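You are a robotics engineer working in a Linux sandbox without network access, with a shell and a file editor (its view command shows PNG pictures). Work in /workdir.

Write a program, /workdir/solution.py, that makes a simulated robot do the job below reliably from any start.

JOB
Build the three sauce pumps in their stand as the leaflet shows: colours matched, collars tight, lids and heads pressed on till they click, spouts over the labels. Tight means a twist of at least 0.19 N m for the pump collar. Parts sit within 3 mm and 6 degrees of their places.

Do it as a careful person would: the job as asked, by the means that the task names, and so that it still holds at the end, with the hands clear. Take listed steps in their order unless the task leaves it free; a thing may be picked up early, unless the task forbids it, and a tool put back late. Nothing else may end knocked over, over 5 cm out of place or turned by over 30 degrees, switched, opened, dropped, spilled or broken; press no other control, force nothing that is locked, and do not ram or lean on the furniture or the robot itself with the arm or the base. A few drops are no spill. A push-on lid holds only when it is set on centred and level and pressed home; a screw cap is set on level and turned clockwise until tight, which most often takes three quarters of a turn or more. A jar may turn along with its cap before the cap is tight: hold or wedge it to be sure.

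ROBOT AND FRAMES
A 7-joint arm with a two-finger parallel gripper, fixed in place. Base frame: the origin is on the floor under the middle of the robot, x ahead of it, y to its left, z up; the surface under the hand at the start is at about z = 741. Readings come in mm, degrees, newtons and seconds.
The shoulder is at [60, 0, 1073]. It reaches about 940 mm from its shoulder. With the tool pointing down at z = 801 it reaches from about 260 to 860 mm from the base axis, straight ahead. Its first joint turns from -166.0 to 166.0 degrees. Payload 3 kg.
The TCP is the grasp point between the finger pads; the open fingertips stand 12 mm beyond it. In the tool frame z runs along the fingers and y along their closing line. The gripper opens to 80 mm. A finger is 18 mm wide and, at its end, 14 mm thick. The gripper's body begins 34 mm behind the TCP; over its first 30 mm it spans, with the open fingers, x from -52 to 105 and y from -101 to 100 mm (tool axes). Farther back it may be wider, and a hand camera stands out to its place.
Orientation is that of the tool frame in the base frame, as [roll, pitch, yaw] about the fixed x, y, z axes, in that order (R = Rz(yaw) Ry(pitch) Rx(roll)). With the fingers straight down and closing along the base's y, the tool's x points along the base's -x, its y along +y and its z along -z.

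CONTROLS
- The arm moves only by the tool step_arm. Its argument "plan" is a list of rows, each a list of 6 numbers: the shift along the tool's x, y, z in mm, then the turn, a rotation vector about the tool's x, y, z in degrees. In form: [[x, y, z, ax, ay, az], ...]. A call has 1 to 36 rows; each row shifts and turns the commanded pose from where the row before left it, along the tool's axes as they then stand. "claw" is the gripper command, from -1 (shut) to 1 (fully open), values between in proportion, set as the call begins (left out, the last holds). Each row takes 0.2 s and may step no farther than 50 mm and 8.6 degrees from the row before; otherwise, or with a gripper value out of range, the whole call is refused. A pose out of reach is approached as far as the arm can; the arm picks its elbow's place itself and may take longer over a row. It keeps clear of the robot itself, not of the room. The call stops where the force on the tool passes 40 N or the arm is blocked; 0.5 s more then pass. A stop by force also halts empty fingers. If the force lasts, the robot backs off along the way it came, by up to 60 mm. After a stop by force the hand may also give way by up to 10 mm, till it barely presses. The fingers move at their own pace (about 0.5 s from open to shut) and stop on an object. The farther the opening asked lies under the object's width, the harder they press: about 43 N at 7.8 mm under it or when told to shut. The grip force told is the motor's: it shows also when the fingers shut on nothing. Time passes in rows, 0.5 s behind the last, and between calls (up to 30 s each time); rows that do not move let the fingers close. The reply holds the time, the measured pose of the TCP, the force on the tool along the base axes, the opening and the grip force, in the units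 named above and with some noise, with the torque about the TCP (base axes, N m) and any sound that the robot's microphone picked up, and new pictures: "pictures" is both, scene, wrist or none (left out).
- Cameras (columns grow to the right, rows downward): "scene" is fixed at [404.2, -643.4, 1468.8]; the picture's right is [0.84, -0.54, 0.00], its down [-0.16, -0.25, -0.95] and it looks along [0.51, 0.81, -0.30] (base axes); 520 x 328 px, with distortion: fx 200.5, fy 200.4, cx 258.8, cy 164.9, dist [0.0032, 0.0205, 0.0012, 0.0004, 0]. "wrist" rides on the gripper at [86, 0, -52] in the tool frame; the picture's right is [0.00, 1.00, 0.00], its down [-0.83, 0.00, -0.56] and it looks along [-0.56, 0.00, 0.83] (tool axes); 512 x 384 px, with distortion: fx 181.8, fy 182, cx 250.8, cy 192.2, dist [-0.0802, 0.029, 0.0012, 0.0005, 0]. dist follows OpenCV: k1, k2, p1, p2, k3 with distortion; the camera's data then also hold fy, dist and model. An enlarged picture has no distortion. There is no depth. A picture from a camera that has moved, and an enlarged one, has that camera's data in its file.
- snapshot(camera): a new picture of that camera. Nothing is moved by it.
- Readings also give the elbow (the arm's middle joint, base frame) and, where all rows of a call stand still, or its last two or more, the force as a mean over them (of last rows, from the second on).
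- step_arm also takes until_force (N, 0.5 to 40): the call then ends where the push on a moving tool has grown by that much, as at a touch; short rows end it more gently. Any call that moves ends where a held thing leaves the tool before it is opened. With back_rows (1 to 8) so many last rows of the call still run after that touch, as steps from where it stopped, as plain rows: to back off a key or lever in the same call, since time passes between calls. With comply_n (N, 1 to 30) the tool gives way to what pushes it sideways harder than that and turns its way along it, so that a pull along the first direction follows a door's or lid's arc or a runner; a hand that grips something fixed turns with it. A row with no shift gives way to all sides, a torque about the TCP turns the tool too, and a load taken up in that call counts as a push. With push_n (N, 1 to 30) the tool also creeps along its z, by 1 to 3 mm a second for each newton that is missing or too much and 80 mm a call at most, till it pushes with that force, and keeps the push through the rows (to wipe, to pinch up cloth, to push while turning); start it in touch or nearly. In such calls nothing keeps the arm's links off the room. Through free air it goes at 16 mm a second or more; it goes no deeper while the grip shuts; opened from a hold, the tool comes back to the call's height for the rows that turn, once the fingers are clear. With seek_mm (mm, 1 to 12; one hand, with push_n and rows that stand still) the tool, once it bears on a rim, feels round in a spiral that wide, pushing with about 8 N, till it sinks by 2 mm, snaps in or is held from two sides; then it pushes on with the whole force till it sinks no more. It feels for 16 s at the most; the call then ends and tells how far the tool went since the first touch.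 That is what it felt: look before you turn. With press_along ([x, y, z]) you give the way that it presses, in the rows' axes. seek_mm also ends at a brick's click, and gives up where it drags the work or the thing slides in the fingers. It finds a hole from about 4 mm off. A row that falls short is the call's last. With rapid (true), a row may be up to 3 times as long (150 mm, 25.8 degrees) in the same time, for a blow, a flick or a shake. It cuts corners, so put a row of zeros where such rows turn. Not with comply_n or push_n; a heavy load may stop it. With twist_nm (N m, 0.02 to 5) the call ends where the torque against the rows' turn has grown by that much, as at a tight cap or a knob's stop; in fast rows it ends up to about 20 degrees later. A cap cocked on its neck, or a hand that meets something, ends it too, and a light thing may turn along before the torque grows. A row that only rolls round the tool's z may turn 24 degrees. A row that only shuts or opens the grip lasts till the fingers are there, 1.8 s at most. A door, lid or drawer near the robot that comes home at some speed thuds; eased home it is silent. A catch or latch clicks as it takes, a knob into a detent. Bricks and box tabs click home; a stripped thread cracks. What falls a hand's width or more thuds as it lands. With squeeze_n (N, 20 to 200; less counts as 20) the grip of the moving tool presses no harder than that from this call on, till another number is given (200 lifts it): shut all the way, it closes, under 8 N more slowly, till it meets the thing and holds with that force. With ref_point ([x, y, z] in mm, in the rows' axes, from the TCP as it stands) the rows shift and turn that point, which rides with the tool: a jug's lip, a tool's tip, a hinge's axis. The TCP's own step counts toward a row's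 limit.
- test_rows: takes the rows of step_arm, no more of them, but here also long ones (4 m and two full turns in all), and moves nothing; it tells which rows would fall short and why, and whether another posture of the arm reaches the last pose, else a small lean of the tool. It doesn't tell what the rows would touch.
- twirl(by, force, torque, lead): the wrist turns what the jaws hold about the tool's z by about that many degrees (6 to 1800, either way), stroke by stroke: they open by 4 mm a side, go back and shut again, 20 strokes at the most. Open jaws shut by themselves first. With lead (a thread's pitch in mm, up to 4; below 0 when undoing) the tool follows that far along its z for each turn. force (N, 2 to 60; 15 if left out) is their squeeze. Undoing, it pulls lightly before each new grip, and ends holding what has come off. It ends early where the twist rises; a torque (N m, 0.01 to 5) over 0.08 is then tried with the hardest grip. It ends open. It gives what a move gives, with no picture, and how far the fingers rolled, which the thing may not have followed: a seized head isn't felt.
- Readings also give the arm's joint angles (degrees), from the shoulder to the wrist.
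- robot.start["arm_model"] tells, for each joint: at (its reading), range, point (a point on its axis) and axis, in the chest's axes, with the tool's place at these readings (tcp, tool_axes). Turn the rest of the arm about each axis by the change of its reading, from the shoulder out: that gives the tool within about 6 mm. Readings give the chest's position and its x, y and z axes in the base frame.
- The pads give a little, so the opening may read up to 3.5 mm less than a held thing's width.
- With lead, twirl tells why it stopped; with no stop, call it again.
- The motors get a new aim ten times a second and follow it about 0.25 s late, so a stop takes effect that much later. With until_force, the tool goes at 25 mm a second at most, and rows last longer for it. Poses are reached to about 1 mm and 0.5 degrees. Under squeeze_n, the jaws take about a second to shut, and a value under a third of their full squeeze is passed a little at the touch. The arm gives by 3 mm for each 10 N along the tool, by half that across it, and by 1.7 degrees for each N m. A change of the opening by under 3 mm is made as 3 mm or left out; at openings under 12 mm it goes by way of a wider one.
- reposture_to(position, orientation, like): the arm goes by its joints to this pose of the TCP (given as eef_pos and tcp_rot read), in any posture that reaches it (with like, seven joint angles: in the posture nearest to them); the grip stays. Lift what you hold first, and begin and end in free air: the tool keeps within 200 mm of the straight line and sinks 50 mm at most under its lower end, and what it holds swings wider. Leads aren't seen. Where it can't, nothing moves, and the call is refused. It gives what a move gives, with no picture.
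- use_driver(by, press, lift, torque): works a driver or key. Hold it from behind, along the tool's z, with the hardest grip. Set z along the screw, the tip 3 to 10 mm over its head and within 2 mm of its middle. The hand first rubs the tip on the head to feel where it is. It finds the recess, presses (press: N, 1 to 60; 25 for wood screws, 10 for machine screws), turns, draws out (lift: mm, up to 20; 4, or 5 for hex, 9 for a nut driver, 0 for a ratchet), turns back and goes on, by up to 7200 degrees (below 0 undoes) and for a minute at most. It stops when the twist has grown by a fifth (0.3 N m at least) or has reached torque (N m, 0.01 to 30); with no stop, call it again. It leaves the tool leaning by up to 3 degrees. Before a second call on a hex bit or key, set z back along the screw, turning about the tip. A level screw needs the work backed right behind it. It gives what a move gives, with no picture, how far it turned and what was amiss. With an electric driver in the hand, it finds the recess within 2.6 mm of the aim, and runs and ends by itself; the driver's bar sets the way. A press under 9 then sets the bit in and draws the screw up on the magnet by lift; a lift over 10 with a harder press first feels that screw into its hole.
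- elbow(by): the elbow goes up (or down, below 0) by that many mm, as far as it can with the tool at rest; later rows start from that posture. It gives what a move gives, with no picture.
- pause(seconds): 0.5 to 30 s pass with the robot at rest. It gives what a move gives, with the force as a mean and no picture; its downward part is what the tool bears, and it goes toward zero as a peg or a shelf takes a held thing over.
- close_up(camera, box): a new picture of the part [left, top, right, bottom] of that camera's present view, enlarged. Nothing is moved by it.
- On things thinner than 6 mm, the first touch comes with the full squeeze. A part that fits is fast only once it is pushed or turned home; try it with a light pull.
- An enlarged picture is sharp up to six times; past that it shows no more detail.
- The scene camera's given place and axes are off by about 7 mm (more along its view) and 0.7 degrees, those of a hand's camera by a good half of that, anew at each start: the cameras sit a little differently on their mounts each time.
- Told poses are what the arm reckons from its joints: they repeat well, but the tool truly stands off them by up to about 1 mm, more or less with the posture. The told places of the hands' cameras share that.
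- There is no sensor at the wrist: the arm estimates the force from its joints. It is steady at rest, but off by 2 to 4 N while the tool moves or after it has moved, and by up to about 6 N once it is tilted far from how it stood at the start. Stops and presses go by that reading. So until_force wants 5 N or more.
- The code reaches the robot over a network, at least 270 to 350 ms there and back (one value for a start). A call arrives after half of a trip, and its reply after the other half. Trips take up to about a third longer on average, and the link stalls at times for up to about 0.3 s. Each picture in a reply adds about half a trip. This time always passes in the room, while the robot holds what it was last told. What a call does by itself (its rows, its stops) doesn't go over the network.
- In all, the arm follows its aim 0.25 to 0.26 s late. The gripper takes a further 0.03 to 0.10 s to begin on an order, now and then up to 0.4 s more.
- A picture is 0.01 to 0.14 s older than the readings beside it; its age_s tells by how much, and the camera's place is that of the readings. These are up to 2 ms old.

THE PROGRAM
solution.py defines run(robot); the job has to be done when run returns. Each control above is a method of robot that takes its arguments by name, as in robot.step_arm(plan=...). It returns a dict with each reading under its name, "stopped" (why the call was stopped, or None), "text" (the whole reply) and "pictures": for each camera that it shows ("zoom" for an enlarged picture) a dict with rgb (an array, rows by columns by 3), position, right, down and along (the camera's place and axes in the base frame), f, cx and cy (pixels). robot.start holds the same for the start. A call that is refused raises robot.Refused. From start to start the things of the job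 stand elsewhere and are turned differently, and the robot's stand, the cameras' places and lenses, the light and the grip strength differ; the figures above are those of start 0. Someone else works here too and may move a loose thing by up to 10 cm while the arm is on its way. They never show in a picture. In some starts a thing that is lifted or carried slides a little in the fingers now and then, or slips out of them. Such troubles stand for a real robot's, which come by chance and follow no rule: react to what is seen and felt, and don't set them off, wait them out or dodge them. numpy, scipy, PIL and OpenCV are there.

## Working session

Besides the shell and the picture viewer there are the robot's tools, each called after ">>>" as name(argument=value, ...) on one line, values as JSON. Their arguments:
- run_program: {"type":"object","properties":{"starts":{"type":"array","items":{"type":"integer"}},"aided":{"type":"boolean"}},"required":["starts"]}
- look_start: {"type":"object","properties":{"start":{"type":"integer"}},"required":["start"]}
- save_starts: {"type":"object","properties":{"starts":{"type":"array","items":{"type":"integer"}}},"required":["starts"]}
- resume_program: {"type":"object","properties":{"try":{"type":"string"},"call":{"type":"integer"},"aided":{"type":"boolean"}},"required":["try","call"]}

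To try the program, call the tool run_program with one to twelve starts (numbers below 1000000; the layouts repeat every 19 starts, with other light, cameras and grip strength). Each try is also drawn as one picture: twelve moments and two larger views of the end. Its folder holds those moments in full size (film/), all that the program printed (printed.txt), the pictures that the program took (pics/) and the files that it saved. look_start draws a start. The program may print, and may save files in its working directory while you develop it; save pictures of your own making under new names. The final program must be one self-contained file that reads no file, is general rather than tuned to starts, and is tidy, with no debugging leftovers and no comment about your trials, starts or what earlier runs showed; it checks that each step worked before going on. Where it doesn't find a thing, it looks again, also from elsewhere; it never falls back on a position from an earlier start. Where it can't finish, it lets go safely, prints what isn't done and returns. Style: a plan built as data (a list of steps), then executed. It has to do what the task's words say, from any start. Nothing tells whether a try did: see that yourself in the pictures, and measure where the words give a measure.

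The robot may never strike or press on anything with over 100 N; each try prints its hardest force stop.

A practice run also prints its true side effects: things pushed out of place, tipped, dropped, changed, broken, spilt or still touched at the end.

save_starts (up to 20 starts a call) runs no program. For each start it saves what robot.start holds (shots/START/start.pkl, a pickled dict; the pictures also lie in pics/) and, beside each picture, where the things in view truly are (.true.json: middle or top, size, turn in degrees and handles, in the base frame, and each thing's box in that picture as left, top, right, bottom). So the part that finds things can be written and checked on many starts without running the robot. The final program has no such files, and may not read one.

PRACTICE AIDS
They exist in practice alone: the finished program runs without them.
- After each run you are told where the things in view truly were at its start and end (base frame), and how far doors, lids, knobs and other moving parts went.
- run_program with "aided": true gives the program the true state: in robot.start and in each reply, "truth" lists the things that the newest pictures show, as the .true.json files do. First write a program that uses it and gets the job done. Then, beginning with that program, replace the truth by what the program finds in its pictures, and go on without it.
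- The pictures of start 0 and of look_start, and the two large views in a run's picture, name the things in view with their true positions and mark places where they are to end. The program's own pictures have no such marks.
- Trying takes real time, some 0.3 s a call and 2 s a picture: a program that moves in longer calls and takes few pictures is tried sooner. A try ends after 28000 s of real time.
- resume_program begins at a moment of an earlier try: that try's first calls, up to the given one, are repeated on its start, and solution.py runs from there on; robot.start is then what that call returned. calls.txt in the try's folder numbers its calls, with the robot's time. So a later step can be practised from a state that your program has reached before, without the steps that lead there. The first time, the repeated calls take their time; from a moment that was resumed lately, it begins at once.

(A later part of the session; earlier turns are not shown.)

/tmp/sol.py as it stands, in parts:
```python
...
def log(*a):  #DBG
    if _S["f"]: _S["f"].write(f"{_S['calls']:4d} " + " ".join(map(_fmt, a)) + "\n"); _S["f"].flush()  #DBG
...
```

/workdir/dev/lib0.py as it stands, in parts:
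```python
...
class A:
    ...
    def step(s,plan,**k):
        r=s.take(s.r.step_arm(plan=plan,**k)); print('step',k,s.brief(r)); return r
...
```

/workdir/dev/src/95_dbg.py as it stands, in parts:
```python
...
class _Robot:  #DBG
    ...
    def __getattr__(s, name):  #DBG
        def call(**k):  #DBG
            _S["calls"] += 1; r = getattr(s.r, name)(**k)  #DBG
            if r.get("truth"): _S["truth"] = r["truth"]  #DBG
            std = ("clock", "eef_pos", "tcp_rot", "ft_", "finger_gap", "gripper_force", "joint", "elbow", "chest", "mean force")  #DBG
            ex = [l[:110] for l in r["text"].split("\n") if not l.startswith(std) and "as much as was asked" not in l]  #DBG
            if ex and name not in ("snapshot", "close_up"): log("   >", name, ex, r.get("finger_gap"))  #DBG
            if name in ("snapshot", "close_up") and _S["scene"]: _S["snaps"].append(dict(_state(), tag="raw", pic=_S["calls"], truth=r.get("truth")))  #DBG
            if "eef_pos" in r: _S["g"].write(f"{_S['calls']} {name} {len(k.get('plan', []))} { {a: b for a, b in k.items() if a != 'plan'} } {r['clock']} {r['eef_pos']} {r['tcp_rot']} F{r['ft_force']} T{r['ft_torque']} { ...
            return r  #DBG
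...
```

>>> run_program(starts=[1,5,7,8,9,10,11,12,14,15,16,18], aided=true)

```text
start 1: the program ran to its end; ended at 1171 s after 722 calls; force stops 0; side effects: none; picture: runs/021_start1/film.png
truly, at the start (base frame, mm): sauce stand middle [541.0, 507.0, 759.0], turned -63.0 degrees; tomato jar middle [310.0, 833.0, 783.0], turned -9.0 degrees; pump barrel middle [182.0, 429.0, 793.0], turned 12.0 degrees; pump plunger middle [521.0, 186.0, 788.0], turned -57.0 degrees; mustard jar middle [260.0, 593.0, 783.0], turned -42.0 degrees; pump barrel middle [354.0, 340.0, 793.0], turned -35.0 degrees; pump plunger middle [554.0, 135.0, 788.0], turned -57.0 degrees; barbecue jar middle [166.0, 652.0, 783.0], turned -178.0 degrees; pump barrel middle [385.0, 696.0, 793.0], turned 57.0 degrees; pump plunger middle [587.0, 85.0, 788.0], turned -57.0 degrees; tomato jar lid middle [689.0, 24.0, 748.0], turned 150.0 degrees; pump collar middle [383.0, 413.0, 748.0], turned -48.0 degrees; tomato pump head middle [419.0, 272.0, 747.0], turned 56.0 degrees; mustard jar lid middle [725.0, 297.0, 748.0], turned -38.0 degrees; pump collar middle [615.0, 230.0, 748.0], turned -145.0 degrees; mustard pump head middle [320.0, 502.0, 747.0], turned -127.0 degrees
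truly, at the end (base frame, mm): sauce stand middle [542.0, 508.0, 759.0], turned -63.0 degrees; tomato jar middle [492.0, 607.0, 789.0], turned -109.0 degrees; pump plunger middle [593.0, 412.0, 854.0], turned -176.0 degrees; mustard jar middle [543.0, 510.0, 789.0], turned -125.0 degrees; barbecue jar middle [593.0, 412.0, 789.0], turned -6.0 degrees; tomato jar lid middle [492.0, 607.0, 843.0], turned 52.0 degrees; pump collar middle [492.0, 607.0, 856.0], turned 156.0 degrees; tomato pump head middle [472.0, 597.0, 902.0], turned -63.0 degrees; mustard jar lid middle [543.0, 510.0, 843.0], turned -46.0 degrees; pump collar middle [543.0, 510.0, 856.0], turned -134.0 degrees; mustard pump head middle [521.0, 499.0, 902.0], turned -63.0 degrees; barbecue jar lid middle [593.0, 412.0, 843.0], turned -11.0 degrees; pump collar middle [593.0, 412.0, 856.0], turned -161.0 degrees; barbecue pump head middle [385.0, 310.0, 747.0], turned 97.0 degrees; barrel drying block middle [232.0, 461.0, 751.0], turned -42.0 degrees; plunger drying block middle [554.0, 135.0, 751.0], turned -57.0 degrees
Setback: the barbecue head has been moved
Setback: the fingers missed the barbecue head
Setback: the barbecue head doesn't go in
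Setback: the barbecue head doesn't go in
Not done: install the barbecue head

start 5: the program ran to its end; ended at 1052 s after 639 calls; force stops 0; side effects: none; picture: runs/021_start5/film.png
truly, at the start (base frame, mm): sauce stand middle [514.0, 469.0, 764.0], turned -52.0 degrees; tomato jar middle [232.0, 761.0, 788.0], turned 138.0 degrees; pump barrel middle [144.0, 715.0, 798.0], turned -53.0 degrees; pump plunger middle [457.0, 185.0, 793.0], turned -42.0 degrees; mustard jar middle [332.0, 520.0, 788.0], turned 28.0 degrees; pump barrel middle [265.0, 360.0, 798.0], turned 39.0 degrees; pump plunger middle [502.0, 145.0, 793.0], turned -42.0 degrees; barbecue jar middle [396.0, 782.0, 788.0], turned -34.0 degrees; pump barrel middle [217.0, 415.0, 798.0], turned -99.0 degrees; pump plunger middle [547.0, 105.0, 793.0], turned -42.0 degrees; tomato jar lid middle [589.0, 205.0, 753.0], turned 43.0 degrees; pump collar middle [649.0, 508.0, 753.0], turned 66.0 degrees; tomato pump head middle [415.0, 397.0, 752.0], turned -78.0 degrees; mustard jar lid middle [716.0, 306.0, 753.0], turned -94.0 degrees; pump collar middle [515.0, 686.0, 753.0], turned -152.0 degrees; mustard pump head middle [598.0, 5.0, 752.0], turned 119.0 degrees
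truly, at the end (base frame, mm): sauce stand middle [516.0, 472.0, 764.0], turned -52.0 degrees; tomato jar middle [448.0, 560.0, 794.0], turned -114.0 degrees; pump plunger middle [585.0, 386.0, 859.0], turned -8.0 degrees; mustard jar middle [517.0, 473.0, 794.0], turned 156.0 degrees; pump barrel middle [585.0, 386.0, 813.0], turned 126.0 degrees; pump plunger middle [517.0, 473.0, 859.0], turned 84.0 degrees; barbecue jar middle [585.0, 386.0, 794.0], turned 113.0 degrees; tomato jar lid middle [448.0, 560.0, 848.0], turned 136.0 degrees; pump collar middle [448.0, 560.0, 861.0], turned -152.0 degrees; tomato pump head middle [430.0, 545.0, 907.0], turned -51.0 degrees; mustard jar lid middle [517.0, 473.0, 848.0], turned 47.0 degrees; pump collar middle [585.0, 386.0, 861.0], turned 76.0 degrees; mustard pump head middle [499.0, 458.0, 906.0], turned -52.0 degrees; barbecue jar lid middle [585.0, 386.0, 848.0], turned 170.0 degrees; pump collar middle [517.0, 473.0, 861.0], turned 176.0 degrees; barbecue pump head middle [566.0, 372.0, 907.0], turned -53.0 degrees
The three pumps are built.

start 7: the program ran to its end; ended at 1034 s after 646 calls; force stops 2, the hardest at 40 N; side effects: none; picture: runs/021_start7/film.png
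truly, at the start (base frame, mm): sauce stand middle [506.0, 376.0, 762.0], turned -45.0 degrees; tomato jar middle [193.0, 536.0, 786.0], turned -126.0 degrees; pump barrel middle [258.0, 238.0, 795.0], turned -175.0 degrees; pump plunger middle [491.0, 90.0, 791.0], turned -43.0 degrees; mustard jar middle [213.0, 741.0, 786.0], turned -25.0 degrees; pump barrel middle [400.0, 679.0, 795.0], turned -21.0 degrees; pump plunger middle [534.0, 49.0, 791.0], turned -43.0 degrees; barbecue jar middle [318.0, 566.0, 786.0], turned -42.0 degrees; pump barrel middle [267.0, 361.0, 795.0], turned 96.0 degrees; pump plunger middle [578.0, 8.0, 791.0], turned -43.0 degrees; tomato jar lid middle [611.0, 112.0, 751.0], turned 51.0 degrees; pump collar middle [548.0, 484.0, 751.0], turned 118.0 degrees; tomato pump head middle [261.0, 472.0, 750.0], turned 116.0 degrees; mustard jar lid middle [810.0, 328.0, 751.0], turned -82.0 degrees; pump collar middle [342.0, 336.0, 751.0], turned 17.0 degrees; mustard pump head middle [360.0, 182.0, 750.0], turned -126.0 degrees
truly, at the end (base frame, mm): sauce stand middle [508.0, 379.0, 762.0], turned -45.0 degrees; tomato jar middle [430.0, 458.0, 792.0], turned -36.0 degrees; pump barrel middle [507.0, 380.0, 811.0], turned -33.0 degrees; pump plunger middle [584.0, 301.0, 857.0], turned 99.0 degrees; mustard jar middle [508.0, 380.0, 792.0], turned 86.0 degrees; pump plunger middle [430.0, 458.0, 857.0], turned -28.0 degrees; barbecue jar middle [585.0, 301.0, 792.0], turned 31.0 degrees; pump plunger middle [507.0, 380.0, 857.0], turned 137.0 degrees; tomato jar lid middle [430.0, 458.0, 846.0], turned -142.0 degrees; pump collar middle [430.0, 458.0, 859.0], turned 91.0 degrees; tomato pump head middle [414.0, 441.0, 904.0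], turned -44.0 degrees; mustard jar lid middle [508.0, 380.0, 846.0], turned 91.0 degrees; pump collar middle [508.0, 380.0, 859.0], turned 120.0 degrees; mustard pump head middle [490.0, 364.0, 905.0], turned -46.0 degrees; barbecue jar lid middle [585.0, 301.0, 846.0], turned 177.0 degrees; pump collar middle [585.0, 301.0, 859.0], turned -146.0 degrees
The three pumps are built.

start 8: the program ran to its end; ended at 1068 s after 668 calls; force stops 3, the hardest at 44 N; side effects: none; picture: runs/021_start8/film.png
truly, at the start (base frame, mm): sauce stand middle [395.0, 496.0, 772.0], turned -39.0 degrees; tomato jar middle [35.0, 753.0, 796.0], turned 18.0 degrees; pump barrel middle [278.0, 406.0, 805.0], turned 178.0 degrees; pump plunger middle [438.0, 192.0, 801.0], turned -55.0 degrees; mustard jar middle [89.0, 621.0, 796.0], turned -39.0 degrees; pump barrel middle [378.0, 705.0, 805.0], turned -60.0 degrees; pump plunger middle [472.0, 142.0, 801.0], turned -55.0 degrees; barbecue jar middle [182.0, 676.0, 796.0], turned -52.0 degrees; pump barrel middle [267.0, 800.0, 805.0], turned -150.0 degrees; pump plunger middle [506.0, 93.0, 801.0], turned -55.0 degrees; tomato jar lid middle [568.0, 239.0, 761.0], turned -46.0 degrees; pump collar middle [485.0, 572.0, 761.0], turned 26.0 degrees; tomato pump head middle [196.0, 342.0, 760.0], turned 68.0 degrees; mustard jar lid middle [687.0, 423.0, 761.0], turned -22.0 degrees; pump collar middle [467.0, 310.0, 761.0], turned -33.0 degrees; mustard pump head middle [371.0, 278.0, 760.0], turned 150.0 degrees
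truly, at the end (base frame, mm): sauce stand middle [396.0, 497.0, 772.0], turned -39.0 degrees; tomato jar middle [311.0, 568.0, 802.0], turned -142.0 degrees; pump plunger middle [482.0, 429.0, 867.0], turned 15.0 degrees; mustard jar middle [396.0, 499.0, 802.0], turned 138.0 degrees; pump barrel middle [397.0, 499.0, 821.0], turned 148.0 degrees; pump plunger middle [396.0, 499.0, 867.0], turned -29.0 degrees; barbecue jar middle [483.0, 429.0, 802.0], turned -39.0 degrees; pump plunger middle [311.0, 567.0, 867.0], turned 32.0 degrees; tomato jar lid middle [311.0, 568.0, 856.0], turned -148.0 degrees; pump collar middle [396.0, 499.0, 869.0], turned 89.0 degrees; tomato pump head middle [296.0, 549.0, 915.0], turned -39.0 degrees; mustard jar lid middle [396.0, 499.0, 856.0], turned -145.0 degrees; pump collar middle [483.0, 429.0, 869.0], turned -13.0 degrees; mustard pump head middle [381.0, 481.0, 914.0], turned -40.0 degrees; barbecue jar lid middle [483.0, 429.0, 856.0], turned 117.0 degrees; pump collar middle [311.0, 568.0, 869.0], turned 39.0 degrees
The three pumps are built.

start 9: the program ran to its end; ended at 1035 s after 621 calls; force stops 0; side effects: none; picture: runs/021_start9/film.png
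truly, at the start (base frame, mm): sauce stand middle [546.0, 441.0, 763.0], turned -51.0 degrees; tomato jar middle [499.0, 683.0, 787.0], turned 36.0 degrees; pump barrel middle [188.0, 473.0, 796.0], turned -106.0 degrees; pump plunger middle [471.0, 216.0, 792.0], turned -50.0 degrees; mustard jar middle [314.0, 718.0, 787.0], turned 101.0 degrees; pump barrel middle [163.0, 675.0, 796.0], turned 157.0 degrees; pump plunger middle [509.0, 170.0, 792.0], turned -50.0 degrees; barbecue jar middle [608.0, 553.0, 787.0], turned -49.0 degrees; pump barrel middle [313.0, 544.0, 796.0], turned -9.0 degrees; pump plunger middle [548.0, 124.0, 792.0], turned -50.0 degrees; tomato jar lid middle [628.0, 172.0, 752.0], turned -141.0 degrees; pump collar middle [665.0, 459.0, 752.0], turned 155.0 degrees; tomato pump head middle [317.0, 309.0, 750.0], turned -149.0 degrees; mustard jar lid middle [738.0, 287.0, 752.0], turned 97.0 degrees; pump collar middle [352.0, 372.0, 752.0], turned -25.0 degrees; mustard pump head middle [409.0, 271.0, 750.0], turned -42.0 degrees
truly, at the end (base frame, mm): sauce stand middle [547.0, 442.0, 763.0], turned -51.0 degrees; tomato jar middle [479.0, 529.0, 793.0], turned -179.0 degrees; pump barrel middle [548.0, 443.0, 812.0], turned 59.0 degrees; pump plunger middle [616.0, 357.0, 858.0], turned -25.0 degrees; mustard jar middle [548.0, 443.0, 793.0], turned -41.0 degrees; pump plunger middle [548.0, 443.0, 858.0], turned 144.0 degrees; barbecue jar middle [617.0, 358.0, 793.0], turned -6.0 degrees; pump plunger middle [480.0, 529.0, 858.0], turned 133.0 degrees; tomato jar lid middle [479.0, 529.0, 847.0], turned -22.0 degrees; pump collar middle [617.0, 358.0, 860.0], turned 86.0 degrees; tomato pump head middle [461.0, 515.0,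 905.0], turned -52.0 degrees; mustard jar lid middle [548.0, 443.0, 847.0], turned -118.0 degrees; pump collar middle [548.0, 443.0, 860.0], turned -157.0 degrees; mustard pump head middle [529.0, 429.0, 905.0], turned -53.0 degrees; barbecue jar lid middle [617.0, 358.0, 847.0], turned 118.0 degrees; pump collar middle [479.0, 529.0, 860.0], turned 62.0 degrees
Setback: the collar has been moved
The three pumps are built.

start 10: the program ran to its end; ended at 1309 s after 812 calls; force stops 3, the hardest at 42 N; side effects: none; picture: runs/021_start10/film.png
truly, at the start (base frame, mm): sauce stand middle [583.0, 286.0, 772.0], turned -88.0 degrees; tomato jar middle [549.0, 767.0, 796.0], turned 117.0 degrees; pump barrel middle [436.0, 408.0, 805.0], turned -142.0 degrees; pump plunger middle [335.0, 90.0, 801.0], turned -78.0 degrees; mustard jar middle [452.0, 523.0, 796.0], turned 19.0 degrees; pump barrel middle [289.0, 480.0, 805.0], turned 179.0 degrees; pump plunger middle [347.0, 31.0, 801.0], turned -78.0 degrees; barbecue jar middle [697.0, 540.0, 796.0], turned 130.0 degrees; pump barrel middle [349.0, 690.0, 805.0], turned -3.0 degrees; pump plunger middle [359.0, -27.0, 801.0], turned -78.0 degrees; tomato jar lid middle [376.0, -137.0, 761.0], turned -49.0 degrees; pump collar middle [453.0, 237.0, 761.0], turned 17.0 degrees; tomato pump head middle [348.0, 286.0, 759.0], turned -80.0 degrees; mustard jar lid middle [506.0, -50.0, 761.0], turned 76.0 degrees; pump collar middle [472.0, 332.0, 761.0], turned 59.0 degrees; mustard pump head middle [462.0, 163.0, 759.0], turned -98.0 degrees
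truly, at the end (base frame, mm): sauce stand middle [584.0, 287.0, 772.0], turned -88.0 degrees; tomato jar middle [581.0, 399.0, 802.0], turned -88.0 degrees; pump plunger middle [585.0, 289.0, 867.0], turned -27.0 degrees; mustard jar middle [585.0, 289.0, 802.0], turned 112.0 degrees; pump barrel middle [581.0, 399.0, 821.0], turned -99.0 degrees; barbecue jar middle [589.0, 177.0, 802.0], turned -78.0 degrees; pump plunger middle [581.0, 399.0, 867.0], turned 69.0 degrees; tomato jar lid middle [581.0, 399.0, 856.0], turned 121.0 degrees; pump collar middle [589.0, 177.0, 869.0], turned -143.0 degrees; tomato pump head middle [558.0, 398.0, 914.0], turned -88.0 degrees; mustard jar lid middle [585.0, 289.0, 856.0], turned -152.0 degrees; pump collar middle [581.0, 399.0, 869.0], turned 175.0 degrees; mustard pump head middle [561.0, 289.0, 914.0], turned -89.0 degrees; barbecue jar lid middle [589.0, 177.0, 856.0], turned -46.0 degrees; pump collar middle [585.0, 289.0, 869.0], turned -138.0 degrees; barbecue pump head middle [565.0, 176.0, 914.0], turned -86.0 degrees
Setback: the barbecue lid doesn't click
Setback: the barrel doesn't go in
Setback: the collar has been moved
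Setback: the barbecue head doesn't go in
Setback: the barbecue head doesn't click
Setback: the barbecue head doesn't click
The three pumps are built.

start 11: the program ran to its end; ended at 1010 s after 629 calls; force stops 0; side effects: none; picture: runs/021_start11/film.png
truly, at the start (base frame, mm): sauce stand middle [486.0, 496.0, 770.0], turned -41.0 degrees; tomato jar middle [205.0, 834.0, 794.0], turned -25.0 degrees; pump barrel middle [124.0, 660.0, 803.0], turned 71.0 degrees; pump plunger middle [455.0, 259.0, 799.0], turned -36.0 degrees; mustard jar middle [18.0, 666.0, 794.0], turned -128.0 degrees; pump barrel middle [204.0, 610.0, 803.0], turned 126.0 degrees; pump plunger middle [504.0, 224.0, 799.0], turned -36.0 degrees; barbecue jar middle [276.0, 663.0, 794.0], turned -145.0 degrees; pump barrel middle [345.0, 727.0, 803.0], turned 0.0 degrees; pump plunger middle [553.0, 189.0, 799.0], turned -36.0 degrees; tomato jar lid middle [658.0, 237.0, 759.0], turned -40.0 degrees; pump collar middle [281.0, 523.0, 759.0], turned 46.0 degrees; tomato pump head middle [461.0, 370.0, 757.0], turned -131.0 degrees; mustard jar lid middle [745.0, 378.0, 759.0], turned -66.0 degrees; pump collar middle [341.0, 416.0, 759.0], turned 126.0 degrees; mustard pump head middle [340.0, 311.0, 757.0], turned -91.0 degrees
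truly, at the end (base frame, mm): sauce stand middle [488.0, 498.0, 770.0], turned -42.0 degrees; tomato jar middle [405.0, 572.0, 800.0], turned 148.0 degrees; pump plunger middle [570.0, 427.0, 865.0], turned 131.0 degrees; mustard jar middle [487.0, 500.0, 800.0], turned 70.0 degrees; pump barrel middle [570.0, 427.0, 819.0], turned -79.0 degrees; pump plunger middle [488.0, 500.0, 865.0], turned -118.0 degrees; barbecue jar middle [571.0, 427.0, 800.0], turned 24.0 degrees; pump plunger middle [405.0, 573.0, 865.0], turned 141.0 degrees; tomato jar lid middle [405.0, 572.0, 854.0], turned 146.0 degrees; pump collar middle [405.0, 572.0, 867.0], turned -177.0 degrees; tomato pump head middle [390.0, 555.0, 912.0], turned -41.0 degrees; mustard jar lid middle [487.0, 500.0, 854.0], turned -125.0 degrees; pump collar middle [487.0, 500.0, 867.0], turned 65.0 degrees; mustard pump head middle [472.0, 483.0, 912.0], turned -42.0 degrees; barbecue jar lid middle [571.0, 427.0, 854.0], turned -47.0 degrees; pump collar middle [571.0, 427.0, 867.0], turned -9.0 degrees
The three pumps are built.

start 12: the program ran to its end; ended at 1012 s after 633 calls; force stops 1, the hardest at 40 N; side effects: none; picture: runs/021_start12/film.png
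truly, at the start (base frame, mm): sauce stand middle [517.0, 463.0, 773.0], turned -36.0 degrees; tomato jar middle [119.0, 647.0, 797.0], turned -18.0 degrees; pump barrel middle [295.0, 686.0, 806.0], turned -114.0 degrees; pump plunger middle [553.0, 225.0, 802.0], turned -37.0 degrees; mustard jar middle [255.0, 599.0, 797.0], turned -37.0 degrees; pump barrel middle [96.0, 465.0, 806.0], turned -165.0 degrees; pump plunger middle [601.0, 188.0, 802.0], turned -37.0 degrees; barbecue jar middle [472.0, 672.0, 797.0], turned -47.0 degrees; pump barrel middle [344.0, 757.0, 806.0], turned 18.0 degrees; pump plunger middle [649.0, 152.0, 802.0], turned -37.0 degrees; tomato jar lid middle [692.0, 266.0, 762.0], turned -177.0 degrees; pump collar middle [460.0, 342.0, 762.0], turned -138.0 degrees; tomato pump head middle [356.0, 394.0, 761.0], turned 33.0 degrees; mustard jar lid middle [813.0, 344.0, 762.0], turned 114.0 degrees; pump collar middle [304.0, 491.0, 762.0], turned 59.0 degrees; mustard pump head middle [625.0, 549.0, 761.0], turned 86.0 degrees
truly, at the end (base frame, mm): sauce stand middle [518.0, 465.0, 773.0], turned -36.0 degrees; tomato jar middle [430.0, 531.0, 803.0], turned -141.0 degrees; pump barrel middle [609.0, 400.0, 822.0], turned 165.0 degrees; pump plunger middle [609.0, 401.0, 868.0], turned -154.0 degrees; mustard jar middle [518.0, 466.0, 803.0], turned -123.0 degrees; pump plunger middle [518.0, 465.0, 868.0], turned -42.0 degrees; barbecue jar middle [608.0, 401.0, 803.0], turned -104.0 degrees; pump plunger middle [430.0, 530.0, 868.0], turned -69.0 degrees; tomato jar lid middle [430.0, 531.0, 857.0], turned 60.0 degrees; pump collar middle [608.0, 401.0, 870.0], turned 156.0 degrees; tomato pump head middle [416.0, 511.0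, 915.0], turned -36.0 degrees; mustard jar lid middle [518.0, 466.0, 857.0], turned 118.0 degrees; pump collar middle [430.0, 531.0, 870.0], turned -77.0 degrees; mustard pump head middle [504.0, 446.0, 915.0], turned -37.0 degrees; barbecue jar lid middle [608.0, 401.0, 857.0], turned 100.0 degrees; pump collar middle [518.0, 466.0, 870.0], turned -145.0 degrees
Setback: the collar doesn't sit right
Setback: the collar doesn't sit right
The three pumps are built.

start 14: the program ran to its end; ended at 952 s after 610 calls; force stops 0; side effects: none; picture: runs/021_start14/film.png
truly, at the start (base frame, mm): sauce stand middle [493.0, 441.0, 755.0], turned -42.0 degrees; tomato jar middle [162.0, 752.0, 779.0], turned -99.0 degrees; pump barrel middle [122.0, 608.0, 788.0], turned -58.0 degrees; pump plunger middle [509.0, 194.0, 784.0], turned -39.0 degrees; mustard jar middle [48.0, 666.0, 779.0], turned 87.0 degrees; pump barrel middle [135.0, 415.0, 788.0], turned -1.0 degrees; pump plunger middle [556.0, 156.0, 784.0], turned -39.0 degrees; barbecue jar middle [296.0, 628.0, 779.0], turned 33.0 degrees; pump barrel middle [422.0, 724.0, 788.0], turned 159.0 degrees; pump plunger middle [603.0, 119.0, 784.0], turned -39.0 degrees; tomato jar lid middle [718.0, 11.0, 744.0], turned -128.0 degrees; pump collar middle [609.0, 533.0, 744.0], turned 42.0 degrees; tomato pump head middle [375.0, 384.0, 743.0], turned -80.0 degrees; mustard jar lid middle [715.0, 270.0, 744.0], turned -143.0 degrees; pump collar middle [544.0, 592.0, 744.0], turned 156.0 degrees; mustard pump head middle [536.0, 84.0, 743.0], turned 50.0 degrees
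truly, at the end (base frame, mm): sauce stand middle [494.0, 442.0, 755.0], turned -42.0 degrees; tomato jar middle [412.0, 517.0, 785.0], turned -168.0 degrees; pump barrel middle [577.0, 370.0, 804.0], turned 72.0 degrees; pump plunger middle [576.0, 370.0, 850.0], turned 140.0 degrees; mustard jar middle [495.0, 444.0, 785.0], turned -178.0 degrees; pump plunger middle [495.0, 444.0, 850.0], turned 140.0 degrees; barbecue jar middle [577.0, 370.0, 785.0], turned 143.0 degrees; tomato jar lid middle [412.0, 517.0, 839.0], turned -121.0 degrees; pump collar middle [495.0, 444.0, 852.0], turned 95.0 degrees; tomato pump head middle [397.0, 499.0, 898.0], turned -41.0 degrees; mustard jar lid middle [495.0, 444.0, 839.0], turned 71.0 degrees; pump collar middle [412.0, 517.0, 852.0], turned -3.0 degrees; mustard pump head middle [480.0, 426.0, 897.0], turned -42.0 degrees; barbecue jar lid middle [577.0, 370.0, 839.0], turned 103.0 degrees; pump collar middle [577.0, 370.0, 852.0], turned 92.0 degrees; barbecue pump head middle [561.0, 353.0, 898.0], turned -43.0 degrees
The three pumps are built.

start 15: the program ran to its end; ended at 1095 s after 668 calls; force stops 0; side effects: none; picture: runs/021_start15/film.png
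truly, at the start (base frame, mm): sauce stand middle [532.0, 488.0, 764.0], turned -48.0 degrees; tomato jar middle [396.0, 844.0, 788.0], turned 63.0 degrees; pump barrel middle [309.0, 549.0, 797.0], turned 46.0 degrees; pump plunger middle [465.0, 196.0, 793.0], turned -35.0 degrees; mustard jar middle [270.0, 699.0, 788.0], turned -76.0 degrees; pump barrel middle [126.0, 723.0, 797.0], turned 115.0 degrees; pump plunger middle [515.0, 161.0, 793.0], turned -35.0 degrees; barbecue jar middle [569.0, 628.0, 788.0], turned 145.0 degrees; pump barrel middle [298.0, 611.0, 797.0], turned 132.0 degrees; pump plunger middle [564.0, 127.0, 793.0], turned -35.0 degrees; tomato jar lid middle [665.0, 173.0, 753.0], turned -37.0 degrees; pump collar middle [406.0, 464.0, 753.0], turned -71.0 degrees; tomato pump head middle [317.0, 352.0, 752.0], turned -140.0 degrees; mustard jar lid middle [692.0, 318.0, 753.0], turned 129.0 degrees; pump collar middle [470.0, 326.0, 753.0], turned -87.0 degrees; mustard pump head middle [589.0, 259.0, 752.0], turned -129.0 degrees
truly, at the end (base frame, mm): sauce stand middle [534.0, 490.0, 764.0], turned -48.0 degrees; tomato jar middle [461.0, 574.0, 794.0], turned -160.0 degrees; pump barrel middle [606.0, 408.0, 813.0], turned 136.0 degrees; pump plunger middle [606.0, 408.0, 859.0], turned 71.0 degrees; mustard jar middle [533.0, 490.0, 794.0], turned -6.0 degrees; pump plunger middle [533.0, 490.0, 859.0], turned 110.0 degrees; barbecue jar middle [606.0, 407.0, 794.0], turned -96.0 degrees; pump plunger middle [461.0, 574.0, 859.0], turned 100.0 degrees; tomato jar lid middle [461.0, 574.0, 848.0], turned 111.0 degrees; pump collar middle [533.0, 489.0, 861.0], turned 62.0 degrees; tomato pump head middle [444.0, 558.0,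 907.0], turned -48.0 degrees; mustard jar lid middle [533.0, 489.0, 848.0], turned 170.0 degrees; pump collar middle [606.0, 407.0, 861.0], turned 51.0 degrees; mustard pump head middle [515.0, 474.0, 906.0], turned -48.0 degrees; barbecue jar lid middle [606.0, 407.0, 848.0], turned -162.0 degrees; pump collar middle [461.0, 574.0, 861.0], turned 132.0 degrees
The three pumps are built.

start 16: the program ran to its end; ended at 1066 s after 651 calls; force stops 0; side effects: none; picture: runs/021_start16/film.png
truly, at the start (base frame, mm): sauce stand middle [479.0, 500.0, 756.0], turned -50.0 degrees; tomato jar middle [238.0, 849.0, 780.0], turned -60.0 degrees; pump barrel middle [347.0, 751.0, 789.0], turned -152.0 degrees; pump plunger middle [436.0, 180.0, 785.0], turned -30.0 degrees; mustard jar middle [22.0, 713.0, 780.0], turned -23.0 degrees; pump barrel middle [231.0, 412.0, 789.0], turned -179.0 degrees; pump plunger middle [488.0, 150.0, 785.0], turned -30.0 degrees; barbecue jar middle [263.0, 697.0, 780.0], turned -150.0 degrees; pump barrel middle [137.0, 755.0, 789.0], turned -89.0 degrees; pump plunger middle [540.0, 120.0, 785.0], turned -30.0 degrees; tomato jar lid middle [607.0, 231.0, 745.0], turned -50.0 degrees; pump collar middle [604.0, 554.0, 745.0], turned 27.0 degrees; tomato pump head middle [280.0, 366.0, 744.0], turned -51.0 degrees; mustard jar lid middle [711.0, 340.0, 745.0], turned -38.0 degrees; pump collar middle [551.0, 628.0, 745.0], turned -18.0 degrees; mustard pump head middle [341.0, 319.0, 744.0], turned -169.0 degrees
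truly, at the end (base frame, mm): sauce stand middle [480.0, 501.0, 756.0], turned -50.0 degrees; tomato jar middle [410.0, 586.0, 786.0], turned -148.0 degrees; mustard jar middle [481.0, 503.0, 786.0], turned -168.0 degrees; pump plunger middle [480.0, 502.0, 851.0], turned -104.0 degrees; barbecue jar middle [552.0, 418.0, 786.0], turned -83.0 degrees; pump plunger middle [409.0, 585.0, 851.0], turned -65.0 degrees; tomato jar lid middle [410.0, 586.0, 840.0], turned -92.0 degrees; pump collar middle [481.0, 503.0, 853.0], turned 138.0 degrees; tomato pump head middle [391.0, 570.0, 898.0], turned -50.0 degrees; mustard jar lid middle [481.0, 503.0, 840.0], turned -127.0 degrees; pump collar middle [410.0, 586.0, 853.0], turned 128.0 degrees; mustard pump head middle [463.0, 487.0, 898.0], turned -50.0 degrees; barbecue jar lid middle [552.0, 418.0, 840.0], turned -138.0 degrees; pump collar middle [552.0, 418.0, 853.0], turned -136.0 degrees; sauce pump leaflet middle [643.0, 765.0, 866.0], turned -43.0 degrees; barrel drying block middle [156.0, 553.0, 748.0], turned -48.0 degrees
Setback: the barbecue lid doesn't click
Setback: stopped in row 4: the held thing left the tool; the commanded pose is now the measured one
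The three pumps are built.

start 18: the program ran to its end; ended at 1345 s after 871 calls; force stops 0; side effects: none; picture: runs/021_start18/film.png
truly, at the start (base frame, mm): sauce stand middle [672.0, 104.0, 761.0], turned -80.0 degrees; tomato jar middle [733.0, 522.0, 785.0], turned -50.0 degrees; pump barrel middle [452.0, 501.0, 794.0], turned 146.0 degrees; pump plunger middle [484.0, -52.0, 790.0], turned -80.0 degrees; mustard jar middle [583.0, 337.0, 785.0], turned 166.0 degrees; pump barrel middle [574.0, 483.0, 794.0], turned -120.0 degrees; pump plunger middle [495.0, -111.0, 790.0], turned -80.0 degrees; barbecue jar middle [773.0, 342.0, 785.0], turned -97.0 degrees; pump barrel middle [388.0, 508.0, 794.0], turned 119.0 degrees; pump plunger middle [506.0, -170.0, 790.0], turned -80.0 degrees; tomato jar lid middle [642.0, -265.0, 750.0], turned -160.0 degrees; pump collar middle [463.0, 189.0, 750.0], turned -104.0 degrees; tomato pump head middle [817.0, 111.0, 749.0], turned -13.0 degrees; mustard jar lid middle [845.0, -75.0, 750.0], turned 107.0 degrees; pump collar middle [668.0, -153.0, 750.0], turned -53.0 degrees; mustard pump head middle [463.0, 50.0, 749.0], turned 126.0 degrees
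truly, at the end (base frame, mm): sauce stand middle [675.0, 105.0, 761.0], turned -80.0 degrees; tomato jar middle [657.0, 214.0, 791.0], turned 142.0 degrees; pump barrel middle [676.0, 106.0, 810.0], turned 11.0 degrees; pump plunger middle [657.0, 215.0, 856.0], turned -142.0 degrees; mustard jar middle [676.0, 106.0, 791.0], turned 47.0 degrees; pump plunger middle [694.0, -3.0, 856.0], turned 13.0 degrees; barbecue jar middle [695.0, -3.0, 791.0], turned 67.0 degrees; pump plunger middle [675.0, 106.0, 856.0], turned -156.0 degrees; tomato jar lid middle [657.0, 214.0, 845.0], turned 5.0 degrees; pump collar middle [695.0, -3.0, 858.0], turned 48.0 degrees; tomato pump head middle [701.0, -205.0, 749.0], turned -80.0 degrees; mustard jar lid middle [676.0, 106.0, 845.0], turned 18.0 degrees; pump collar middle [657.0, 214.0, 858.0], turned 91.0 degrees; mustard pump head middle [653.0, 102.0, 903.0], turned -79.0 degrees; barbecue jar lid middle [695.0, -3.0, 845.0], turned -128.0 degrees; pump collar middle [676.0, 106.0, 858.0], turned -32.0 degrees
Setback: the tomato head doesn't go in
Setback: the tomato head doesn't go in
Setback: the tomato head doesn't go in
Setback: the tomato head doesn't go in
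Not done: install the tomato head
```

```bash
cd /workdir; cat > dev/step.sh <<'E'
# step.sh RUN "pattern" : the log of matching steps
awk -v p="$2" '/STEP/{f=($0~p)} f' /workdir/runs/$1/log.txt | grep -Ev "${3:-NOTHING}" | cut -c1-${4:-150}
E
tail -qn1 runs/021_*/log.txt | head -3; sh dev/step.sh 021_start18 "head tomato" "true.*(jar|barrel|collar)|pump .*(jar|lid|barrel|collar)" | head -42; grep -h turned runs/021_start{5,7,12}/log.txt | cut -c1-170 | head -24
```

```text
 722 END real 1894.66 cpu 54.83
 812 END real 2329.69 cpu 52.74
 629 END real 1743.79 cpu 51.58
 653 STEP install tomato head tomato
 653 grasp 32.35 6.00 3 [767.8 9.7 752.5 30.3 0.0 -0.0]
 654    > elbow ['out of reach, approached as far as the arm can: row 1'] 43.70
 657 confirm True [821.9 134.9 737.5] [-0.91 1.1] 0.00
 657       true tomato pump head [817.0, 111.0] [738.0, 760.0] yaw -13.00 tilt 0
 659 confirm True [821.9 135.1 737.5] [0.05 0.21] 0.00
 659       true tomato pump head [817.0, 111.0] [738.0, 760.0] yaw -13.00 tilt 0
 664 closed 29.20 [-0.80 -0.20 -0.90]
 666 grip 1 0.89 [1.1 0.1 13.7] [1.9 -0.9 -0.3] [0.3 2.4 0.2]
 668 grip 1 0.86 [0.9 0.0 14.0] [-0.21 -0.05 0.22] [0.14 -0.05 -0.03]
 668 pump plunger 0.37 [-0.59 0.34 0.13] 71.84 2.37
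 668       true pump plunger [657.0, 215.0] [810.0, 903.0] yaw -142.00 tilt 0
 668       true tomato pump head [630.0, 208.0] [926.0, 951.0] yaw -78.00 tilt 2
 670 grip 1 0.86 [0.8 -0.0 14.0] [-0.06 -0.05 0.06] [0.14 -0.13 -0.07]
 670 pump plunger 0.49 [-2.1 1.9 0.2] 72.03 3.02
 670       true pump plunger [657.0, 215.0] [810.0, 903.0] yaw -142.00 tilt 0
 670       true tomato pump head [630.0, 211.0] [926.0, 951.0] yaw -78.00 tilt 2
 672 grip 1 0.86 [0.8 -0.0 14.0] [-0.05 0.02 0.02] [0.11 -0.07 -0.08]
 672 pump plunger 0.39 [0.88 -0.23 0.13] 72.17 3.28
 672       true pump plunger [657.0, 215.0] [810.0, 903.0] yaw -142.00 tilt 0
 672       true tomato pump head [627.0, 215.0] [926.0, 951.0] yaw -79.00 tilt 2
 675 lower 0 0 True [0.8 0.6 15.2] [1.7 1.6 0.4]
 678 lower 1 0 True [0.5 1.1 15.2] [1.5 2.0 1.6]
 681 lower -1 0 True [0.8 0.8 15.3] [0.4 -0.8 2.4]
 684 lower 0 1 True [0.2 0.7 15.3] [0.3 2.0 0.6]
 687 lower 0 -1 True [1.1 0.0 15.5] [1.5 0.1 1.1]
 690 lower 2 0 True [1.1 -0.3 15.4] [0.5 2.0 0.6]
 693 lower -2 0 True [0.3 -0.2 15.3] [2.1 0.4 1.0]
 696 lower 1.30 1.30 True [0.8 -0.1 15.4] [0.30 1.2 0.20]
 699 lower 1.30 -1.30 True [0.7 -0.1 15.3] [0.40 1.3 -0.10]
 702 lower -1.30 -1.30 True [0.4 -0.5 15.2] [-0.2 1.2 2.6]
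 705 lower -1.30 1.30 True [0.1 0.6 15.2] [-0.40 1.2 1.0]
 708 lower 3 0 True [0.5 -0.1 15.2] [1.0 1.7 2.0]
 711 lower -3 0 True [0.2 0.5 15.3] [0.3 1.6 2.4]
 712 PRINT Setback: the tomato head doesn't go in
 714    > elbow ['out of reach, approached as far as the arm can: row 1'] 28.70
 716 grip 1 0.87 [0.8 -0.0 14.1] [0.03 -0.03 0.05] [0.01 -0.12 -0.12]
 716 pump plunger 0.41 [0.83 -0.48 0.17] 72.34 3.30
 716       true pump plunger [657.0, 215.0] [810.0, 903.0] yaw -142.00 tilt 0
 716       true tomato pump head [626.0, 215.0] [926.0, 951.0] yaw -79.00 tilt 2
 719 lower 0 0 True [1.0 0.0 15.2] [0.4 1.3 1.7]
 722 lower 1 0 True [0.6 0.1 15.4] [-1.2 2.3 0.8]
 327 turned None 133.05 [-3.0 -2.8 24.2] [0.14 0.08 -0.06 0.02 0.17 -0.04 0.07 0.15 0.13 -0.01 0.15 0.04] 0.08  -25.00
 347 turned None 134.25 [-4.6 -6.9 29.9] [0.07 -0.05 0.09 -0.02 0.07 0.03 0.16 0.01 -0.03 0.12 0.10 0.14] 0.08  -26.10
 367 turned None 131.15 [-8.5 -6.2 27.2] [0.10 0.12 -0.09 0.09 0.08 0.01 0.10 0.44 0.37 0.37 0.48 0.30] 0.27  -29.70
 381 turned None 130.95 [-4.1 -10.7 27.6] [0.41 0.43 0.41 0.48 0.42 0.24] 0.30  -6.30
 424 turned None 132.95 [-3.5 -3.0 21.7] [0.09 0.11 0.06 0.03 -0.02 0.14 -0.04 -0.03 0.04 0.05 0.03 0.15] 0.04  -40.40
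 444 turned None 136.25 [-6.4 -5.6 31.5] [0.03 -0.10 0.19 0.06 0.05 0.06 0.02 0.00 0.00 0.11 0.06 0.05] 0.04  -42.80
 464 turned None 130.65 [-5.9 -2.1 26.6] [0.07 0.07 -0.04 0.10 0.20 0.07 0.17 0.37 0.38 0.16 0.31 0.18] 0.23  -44.80
 479 turned None 130.95 [-7.4 -9.1 27.5] [0.15 0.38 0.20 0.33 0.46 0.54 0.39] 0.31  -27.30
 522 turned None 132.65 [-4.6 -1.4 20.9] [-0.08 -0.04 0.05 0.07 0.04 -0.10 0.06 0.05 0.10 0.04 -0.02 0.09] 0.03  -21.00
 542 turned None 133.85 [-7.0 -2.7 27.7] [0.01 0.07 -0.01 0.12 0.13 0.10 0.03 -0.02 0.05 -0.07 0.02 0.00] 0.03  -24.60
 562 turned None 130.65 [-2.9 -3.7 25.1] [-0.05 -0.01 -0.01 -0.03 0.06 0.06 0.07 0.29 0.16 0.23 0.27 0.37] 0.19  -27.40
 577 turned None 130.95 [-10.9 -9.9 27.3] [0.29 0.37 0.31 0.36 0.34 0.41 0.42] 0.31  -9.80
 324 turned None 136.05 [-4.1 -5.1 30.5] [-0.10 -0.11 -0.06 0.05 0.00 -0.02 -0.03 -0.11 0.09 0.03 -0.03 -0.16] -0.03  -22.40
 344 turned None 136.05 [-5.9 -6.9 35.7] [0.01 0.02 -0.09 -0.03 -0.04 -0.07 0.03 -0.08 -0.01 -0.14 -0.09 0.10] -0.04  -28.30
 364 turned None 130.65 [-6.0 -8.3 30.7] [-0.15 0.00 0.07 0.07 0.09 -0.12 0.01 0.18 0.20 0.28 0.24 0.21] 0.14  -33.40
 379 turned None 130.95 [-5.9 -12.4 29.5] [0.31 0.34 0.13 0.49 0.46 0.40 0.38] 0.31  -17.20
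 417 turned stopped in row 2: the force on the tool passed its limit at 40 N (the readings are from after the stop); the commanded pose is now the measured one 140.25 [-0
 436 turned None 133.35 [-6.8 -4.5 32.8] [0.06 -0.03 -0.07 0.17 0.12 -0.10 -0.05 -0.03 0.05 -0.10 -0.05 0.00] -0.02  -52.40
 456 turned None 135.15 [-0.7 -2.7 5.5] [0.00 0.07 -0.07 0.01 0.01 0.06 0.00 -0.13 -0.04 -0.02 -0.06 0.06] -0.02  -53.90
 469 turned stopped in row 2: the force on the tool passed its limit at 40 N (the readings are from after the stop); the commanded pose is now the measured one 131.05 [-2
 480 turned None 130.75 [-4.9 -10.5 29.8] [0.51 0.49 0.51 0.71] 0.28  -26.30
 523 turned None 133.05 [-2.4 -0.6 23.7] [0.01 -0.03 -0.03 0.03 0.03 -0.03 0.10 0.01 0.09 0.01 0.05 -0.08] 0.02  -40.90
 543 turned None 132.65 [-6.7 -4.6 29.7] [-0.03 0.01 0.01 -0.04 0.05 0.12 -0.10 -0.09 0.03 -0.07 0.02 -0.05] -0.01  -44.90
 563 turned None 130.65 [-4.9 -5.6 29.8] [-0.11 -0.10 -0.16 -0.11 0.12 -0.06 -0.01 0.14 0.19 0.31 0.17 0.15] 0.13  -47.70
```

```bash
cd /workdir && sh dev/step.sh 021_start1 "barbecue head" "true.*(jar|barrel|collar)|pump .*(jar|lid|barrel|collar)|lower [^0]|lower 0 [^0]|elbow" | head -48; sh dev/step.sh 021_start10 "barbecue head" "true.*(jar|barrel|collar|plunger)|pump .*(jar|lid|barrel|collar)|lower [^0]|lower 0 [^0]|elbow" | head -30
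```

```text
 591 STEP install barbecue head barbecue
 591 grasp 41.76 8.23 1 [822.5 64.9 757.3 -100.0 -2.1 -11.8]
 594 confirm True [409.1 744.6 736.0] [-0.29 -0.12] 0.00
 596 confirm False [409.1 744.6 736.0] [0.00 0.00] 0.00
 596 PRINT Setback: the barbecue head has been moved
 598 grasp 41.12 8.50 1 [822.3 64.9 757.3 100.0 2.1 -11.8]
 601 doubt barbecue head [409.1 744.6 736.0] [389.6 803.9 736.0] 0.81
 601 grasp 101.07 6.99 3 [877.2 67.8 758.3 185.3 -5.8 -43.0]
 604 confirm True [389.1 802.6 736.0] [-0.53 -1.3] 0.00
 607 confirm True [388.6 802.3 736.0] [-0.46 -0.31] 0.00
 612 closed 0.00 [0.80 0.40 -1.1]
 613 PRINT Setback: the fingers missed the barbecue head
 614 grasp 93.58 7.58 3 [875.9 67.8 758.9 186.0 -6.5 -37.1]
 616 doubt barbecue head [388.6 802.3 736.0] [367.1 754.0 736.0] 0.91
 616 grasp 22.50 23.60 1 [814.1 67.8 751.6 140.0 -7.7 -9.2]
 619 confirm True [367.5 753.1 736.0] [0.46 -0.94] 0.00
 621 confirm True [366.7 752.7 736.0] [-0.85 -0.43] 0.00
 624 closed 29.70 [2.5 0.3 1.0]
 626 grip 29 0.51 [-3.0 0.4 13.0] [0.61 -0.08 -1.5] [3.4 -0.6 0.8]
 628 grip 29 0.58 [-3.9 0.4 13.2] [-0.88 0.10 0.13] [-2.2 -3.8 0.2]
 628 pump plunger 0.70 [-1.0 3.5 0.7] 71.93 2.20
 628       true pump plunger [593.0, 412.0] [808.0, 901.0] yaw -176.00 tilt 0
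 630 grip 29 0.59 [-3.9 0.7 13.0] [-0.02 0.23 -0.22] [-3.2 -2.5 0.8]
 630 pump plunger 0.70 [0.60 -0.05 0.49] 72.42 1.82
 630       true pump plunger [593.0, 412.0] [808.0, 901.0] yaw -176.00 tilt 0
 633 lower 0 0 True [0.9 1.1 16.6] [2.8 -0.1 1.4]
 670 PRINT Setback: the barbecue head doesn't go in
 673 grip 29 0.60 [-3.8 0.7 12.9] [0.14 0.06 -0.09] [-0.46 -0.46 0.07]
 673 pump plunger 0.75 [2.4 -1.0 0.4] 72.82 0.89
 673       true pump plunger [593.0, 412.0] [808.0, 901.0] yaw -176.00 tilt 0
 676 lower 0 0 True [0.4 0.1 17.0] [2.1 1.3 1.4]
 713 PRINT Setback: the barbecue head doesn't go in
 716 grip 29 0.57 [-4.1 0.8 12.9] [-0.33 0.04 0.08] [0.02 -0.64 -0.38]
 721 confirm True [408.3 313.2 736.0] [-1.6 -1.8] 0.00
 722 PRINT Not done: install the barbecue head
 722 END real 1894.66 cpu 54.83
 677 STEP install barbecue head barbecue
 677 grasp 5.77 15.79 1 [445.3 51.3 763.2 -80.0 0.0 -0.0]
 679    > step_arm ['stops so far: 3, the hardest at 42 N'] 79.90
 681 confirm True [338.2 347.7 748.2] [-0.50 0.48] 0.00
 682    > step_arm ['stops so far: 3, the hardest at 42 N'] 79.90
 683 confirm True [338.3 347.6 748.2] [0.10 -0.13] 0.00
 684    > step_arm ['stops so far: 3, the hardest at 42 N'] 44.00
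 685    > step_arm ['stops so far: 3, the hardest at 42 N'] 44.00
 686    > step_arm ['stops so far: 3, the hardest at 42 N'] 28.80
 686 closed 28.80 [0.1 1.6 0.5]
 687    > step_arm ['stops so far: 3, the hardest at 42 N'] 28.80
 688 grip 1 0.96 [-0.6 0.2 14.9] [-0.37 -0.50 0.01] [-0.16 -0.35 -0.54]
 690    > step_arm ['stops so far: 3, the hardest at 42 N'] 28.80
 691 grip 29 0.60 [-4.1 -0.4 22.3] [-3.5 -0.6 7.4] [1.6 17.3 -1.8]
 691 pump plunger 0.73 [2.0 1.7 -0.4] 71.54 0.66
 692    > step_arm ['stops so far: 3, the hardest at 42 N'] 28.80
 693 grip 29 0.48 [-0.4 -0.0 14.9] [3.7 0.4 -7.4] [-0.8 -16.9 0.4]
 693 pump plunger 0.80 [-3.0 -1.2 -0.5] 71.02 1.07
 694    > step_arm ['stops so far: 3, the hardest at 42 N'] 28.80
 695 grip 29 0.55 [-6.6 -0.0 11.4] [-6.2 -0.0 -3.5] [1.1 6.0 0.1]
 695 pump plunger 0.78 [-0.12 -1.1 -0.52] 70.50 1.78
 696    > step_arm ['stops so far: 3, the hardest at 42 N'] 28.80
 697    > step_arm ['stops so far: 3, the hardest at 42 N'] 28.80
 698    > step_arm ['stops so far: 3, the hardest at 42 N'] 28.80
 699    > step_arm ['stops so far: 3, the hardest at 42 N'] 28.80
 699 lower 0 0 True [0.1 0.2 18.5] [-0.5 1.9 2.0]
 700    > step_arm ['stops so far: 3, the hardest at 42 N'] 28.80
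 701    > step_arm ['stops so far: 3, the hardest at 42 N'] 28.80
 702    > step_arm ['stops so far: 3, the hardest at 42 N'] 28.80
 703    > step_arm ['stops so far: 3, the hardest at 42 N'] 28.80
```

```bash
cd /workdir && sed -i 's/"mean force")/"mean force", "stops so far")/' dev/src/95_dbg.py && sed -i "/\['stops so far/d" runs/021_*/log.txt && python3 dev/dbg.py 021_start18 668 670 021_start1 626 628 021_start10 691 693
```

```text
(no output)
```

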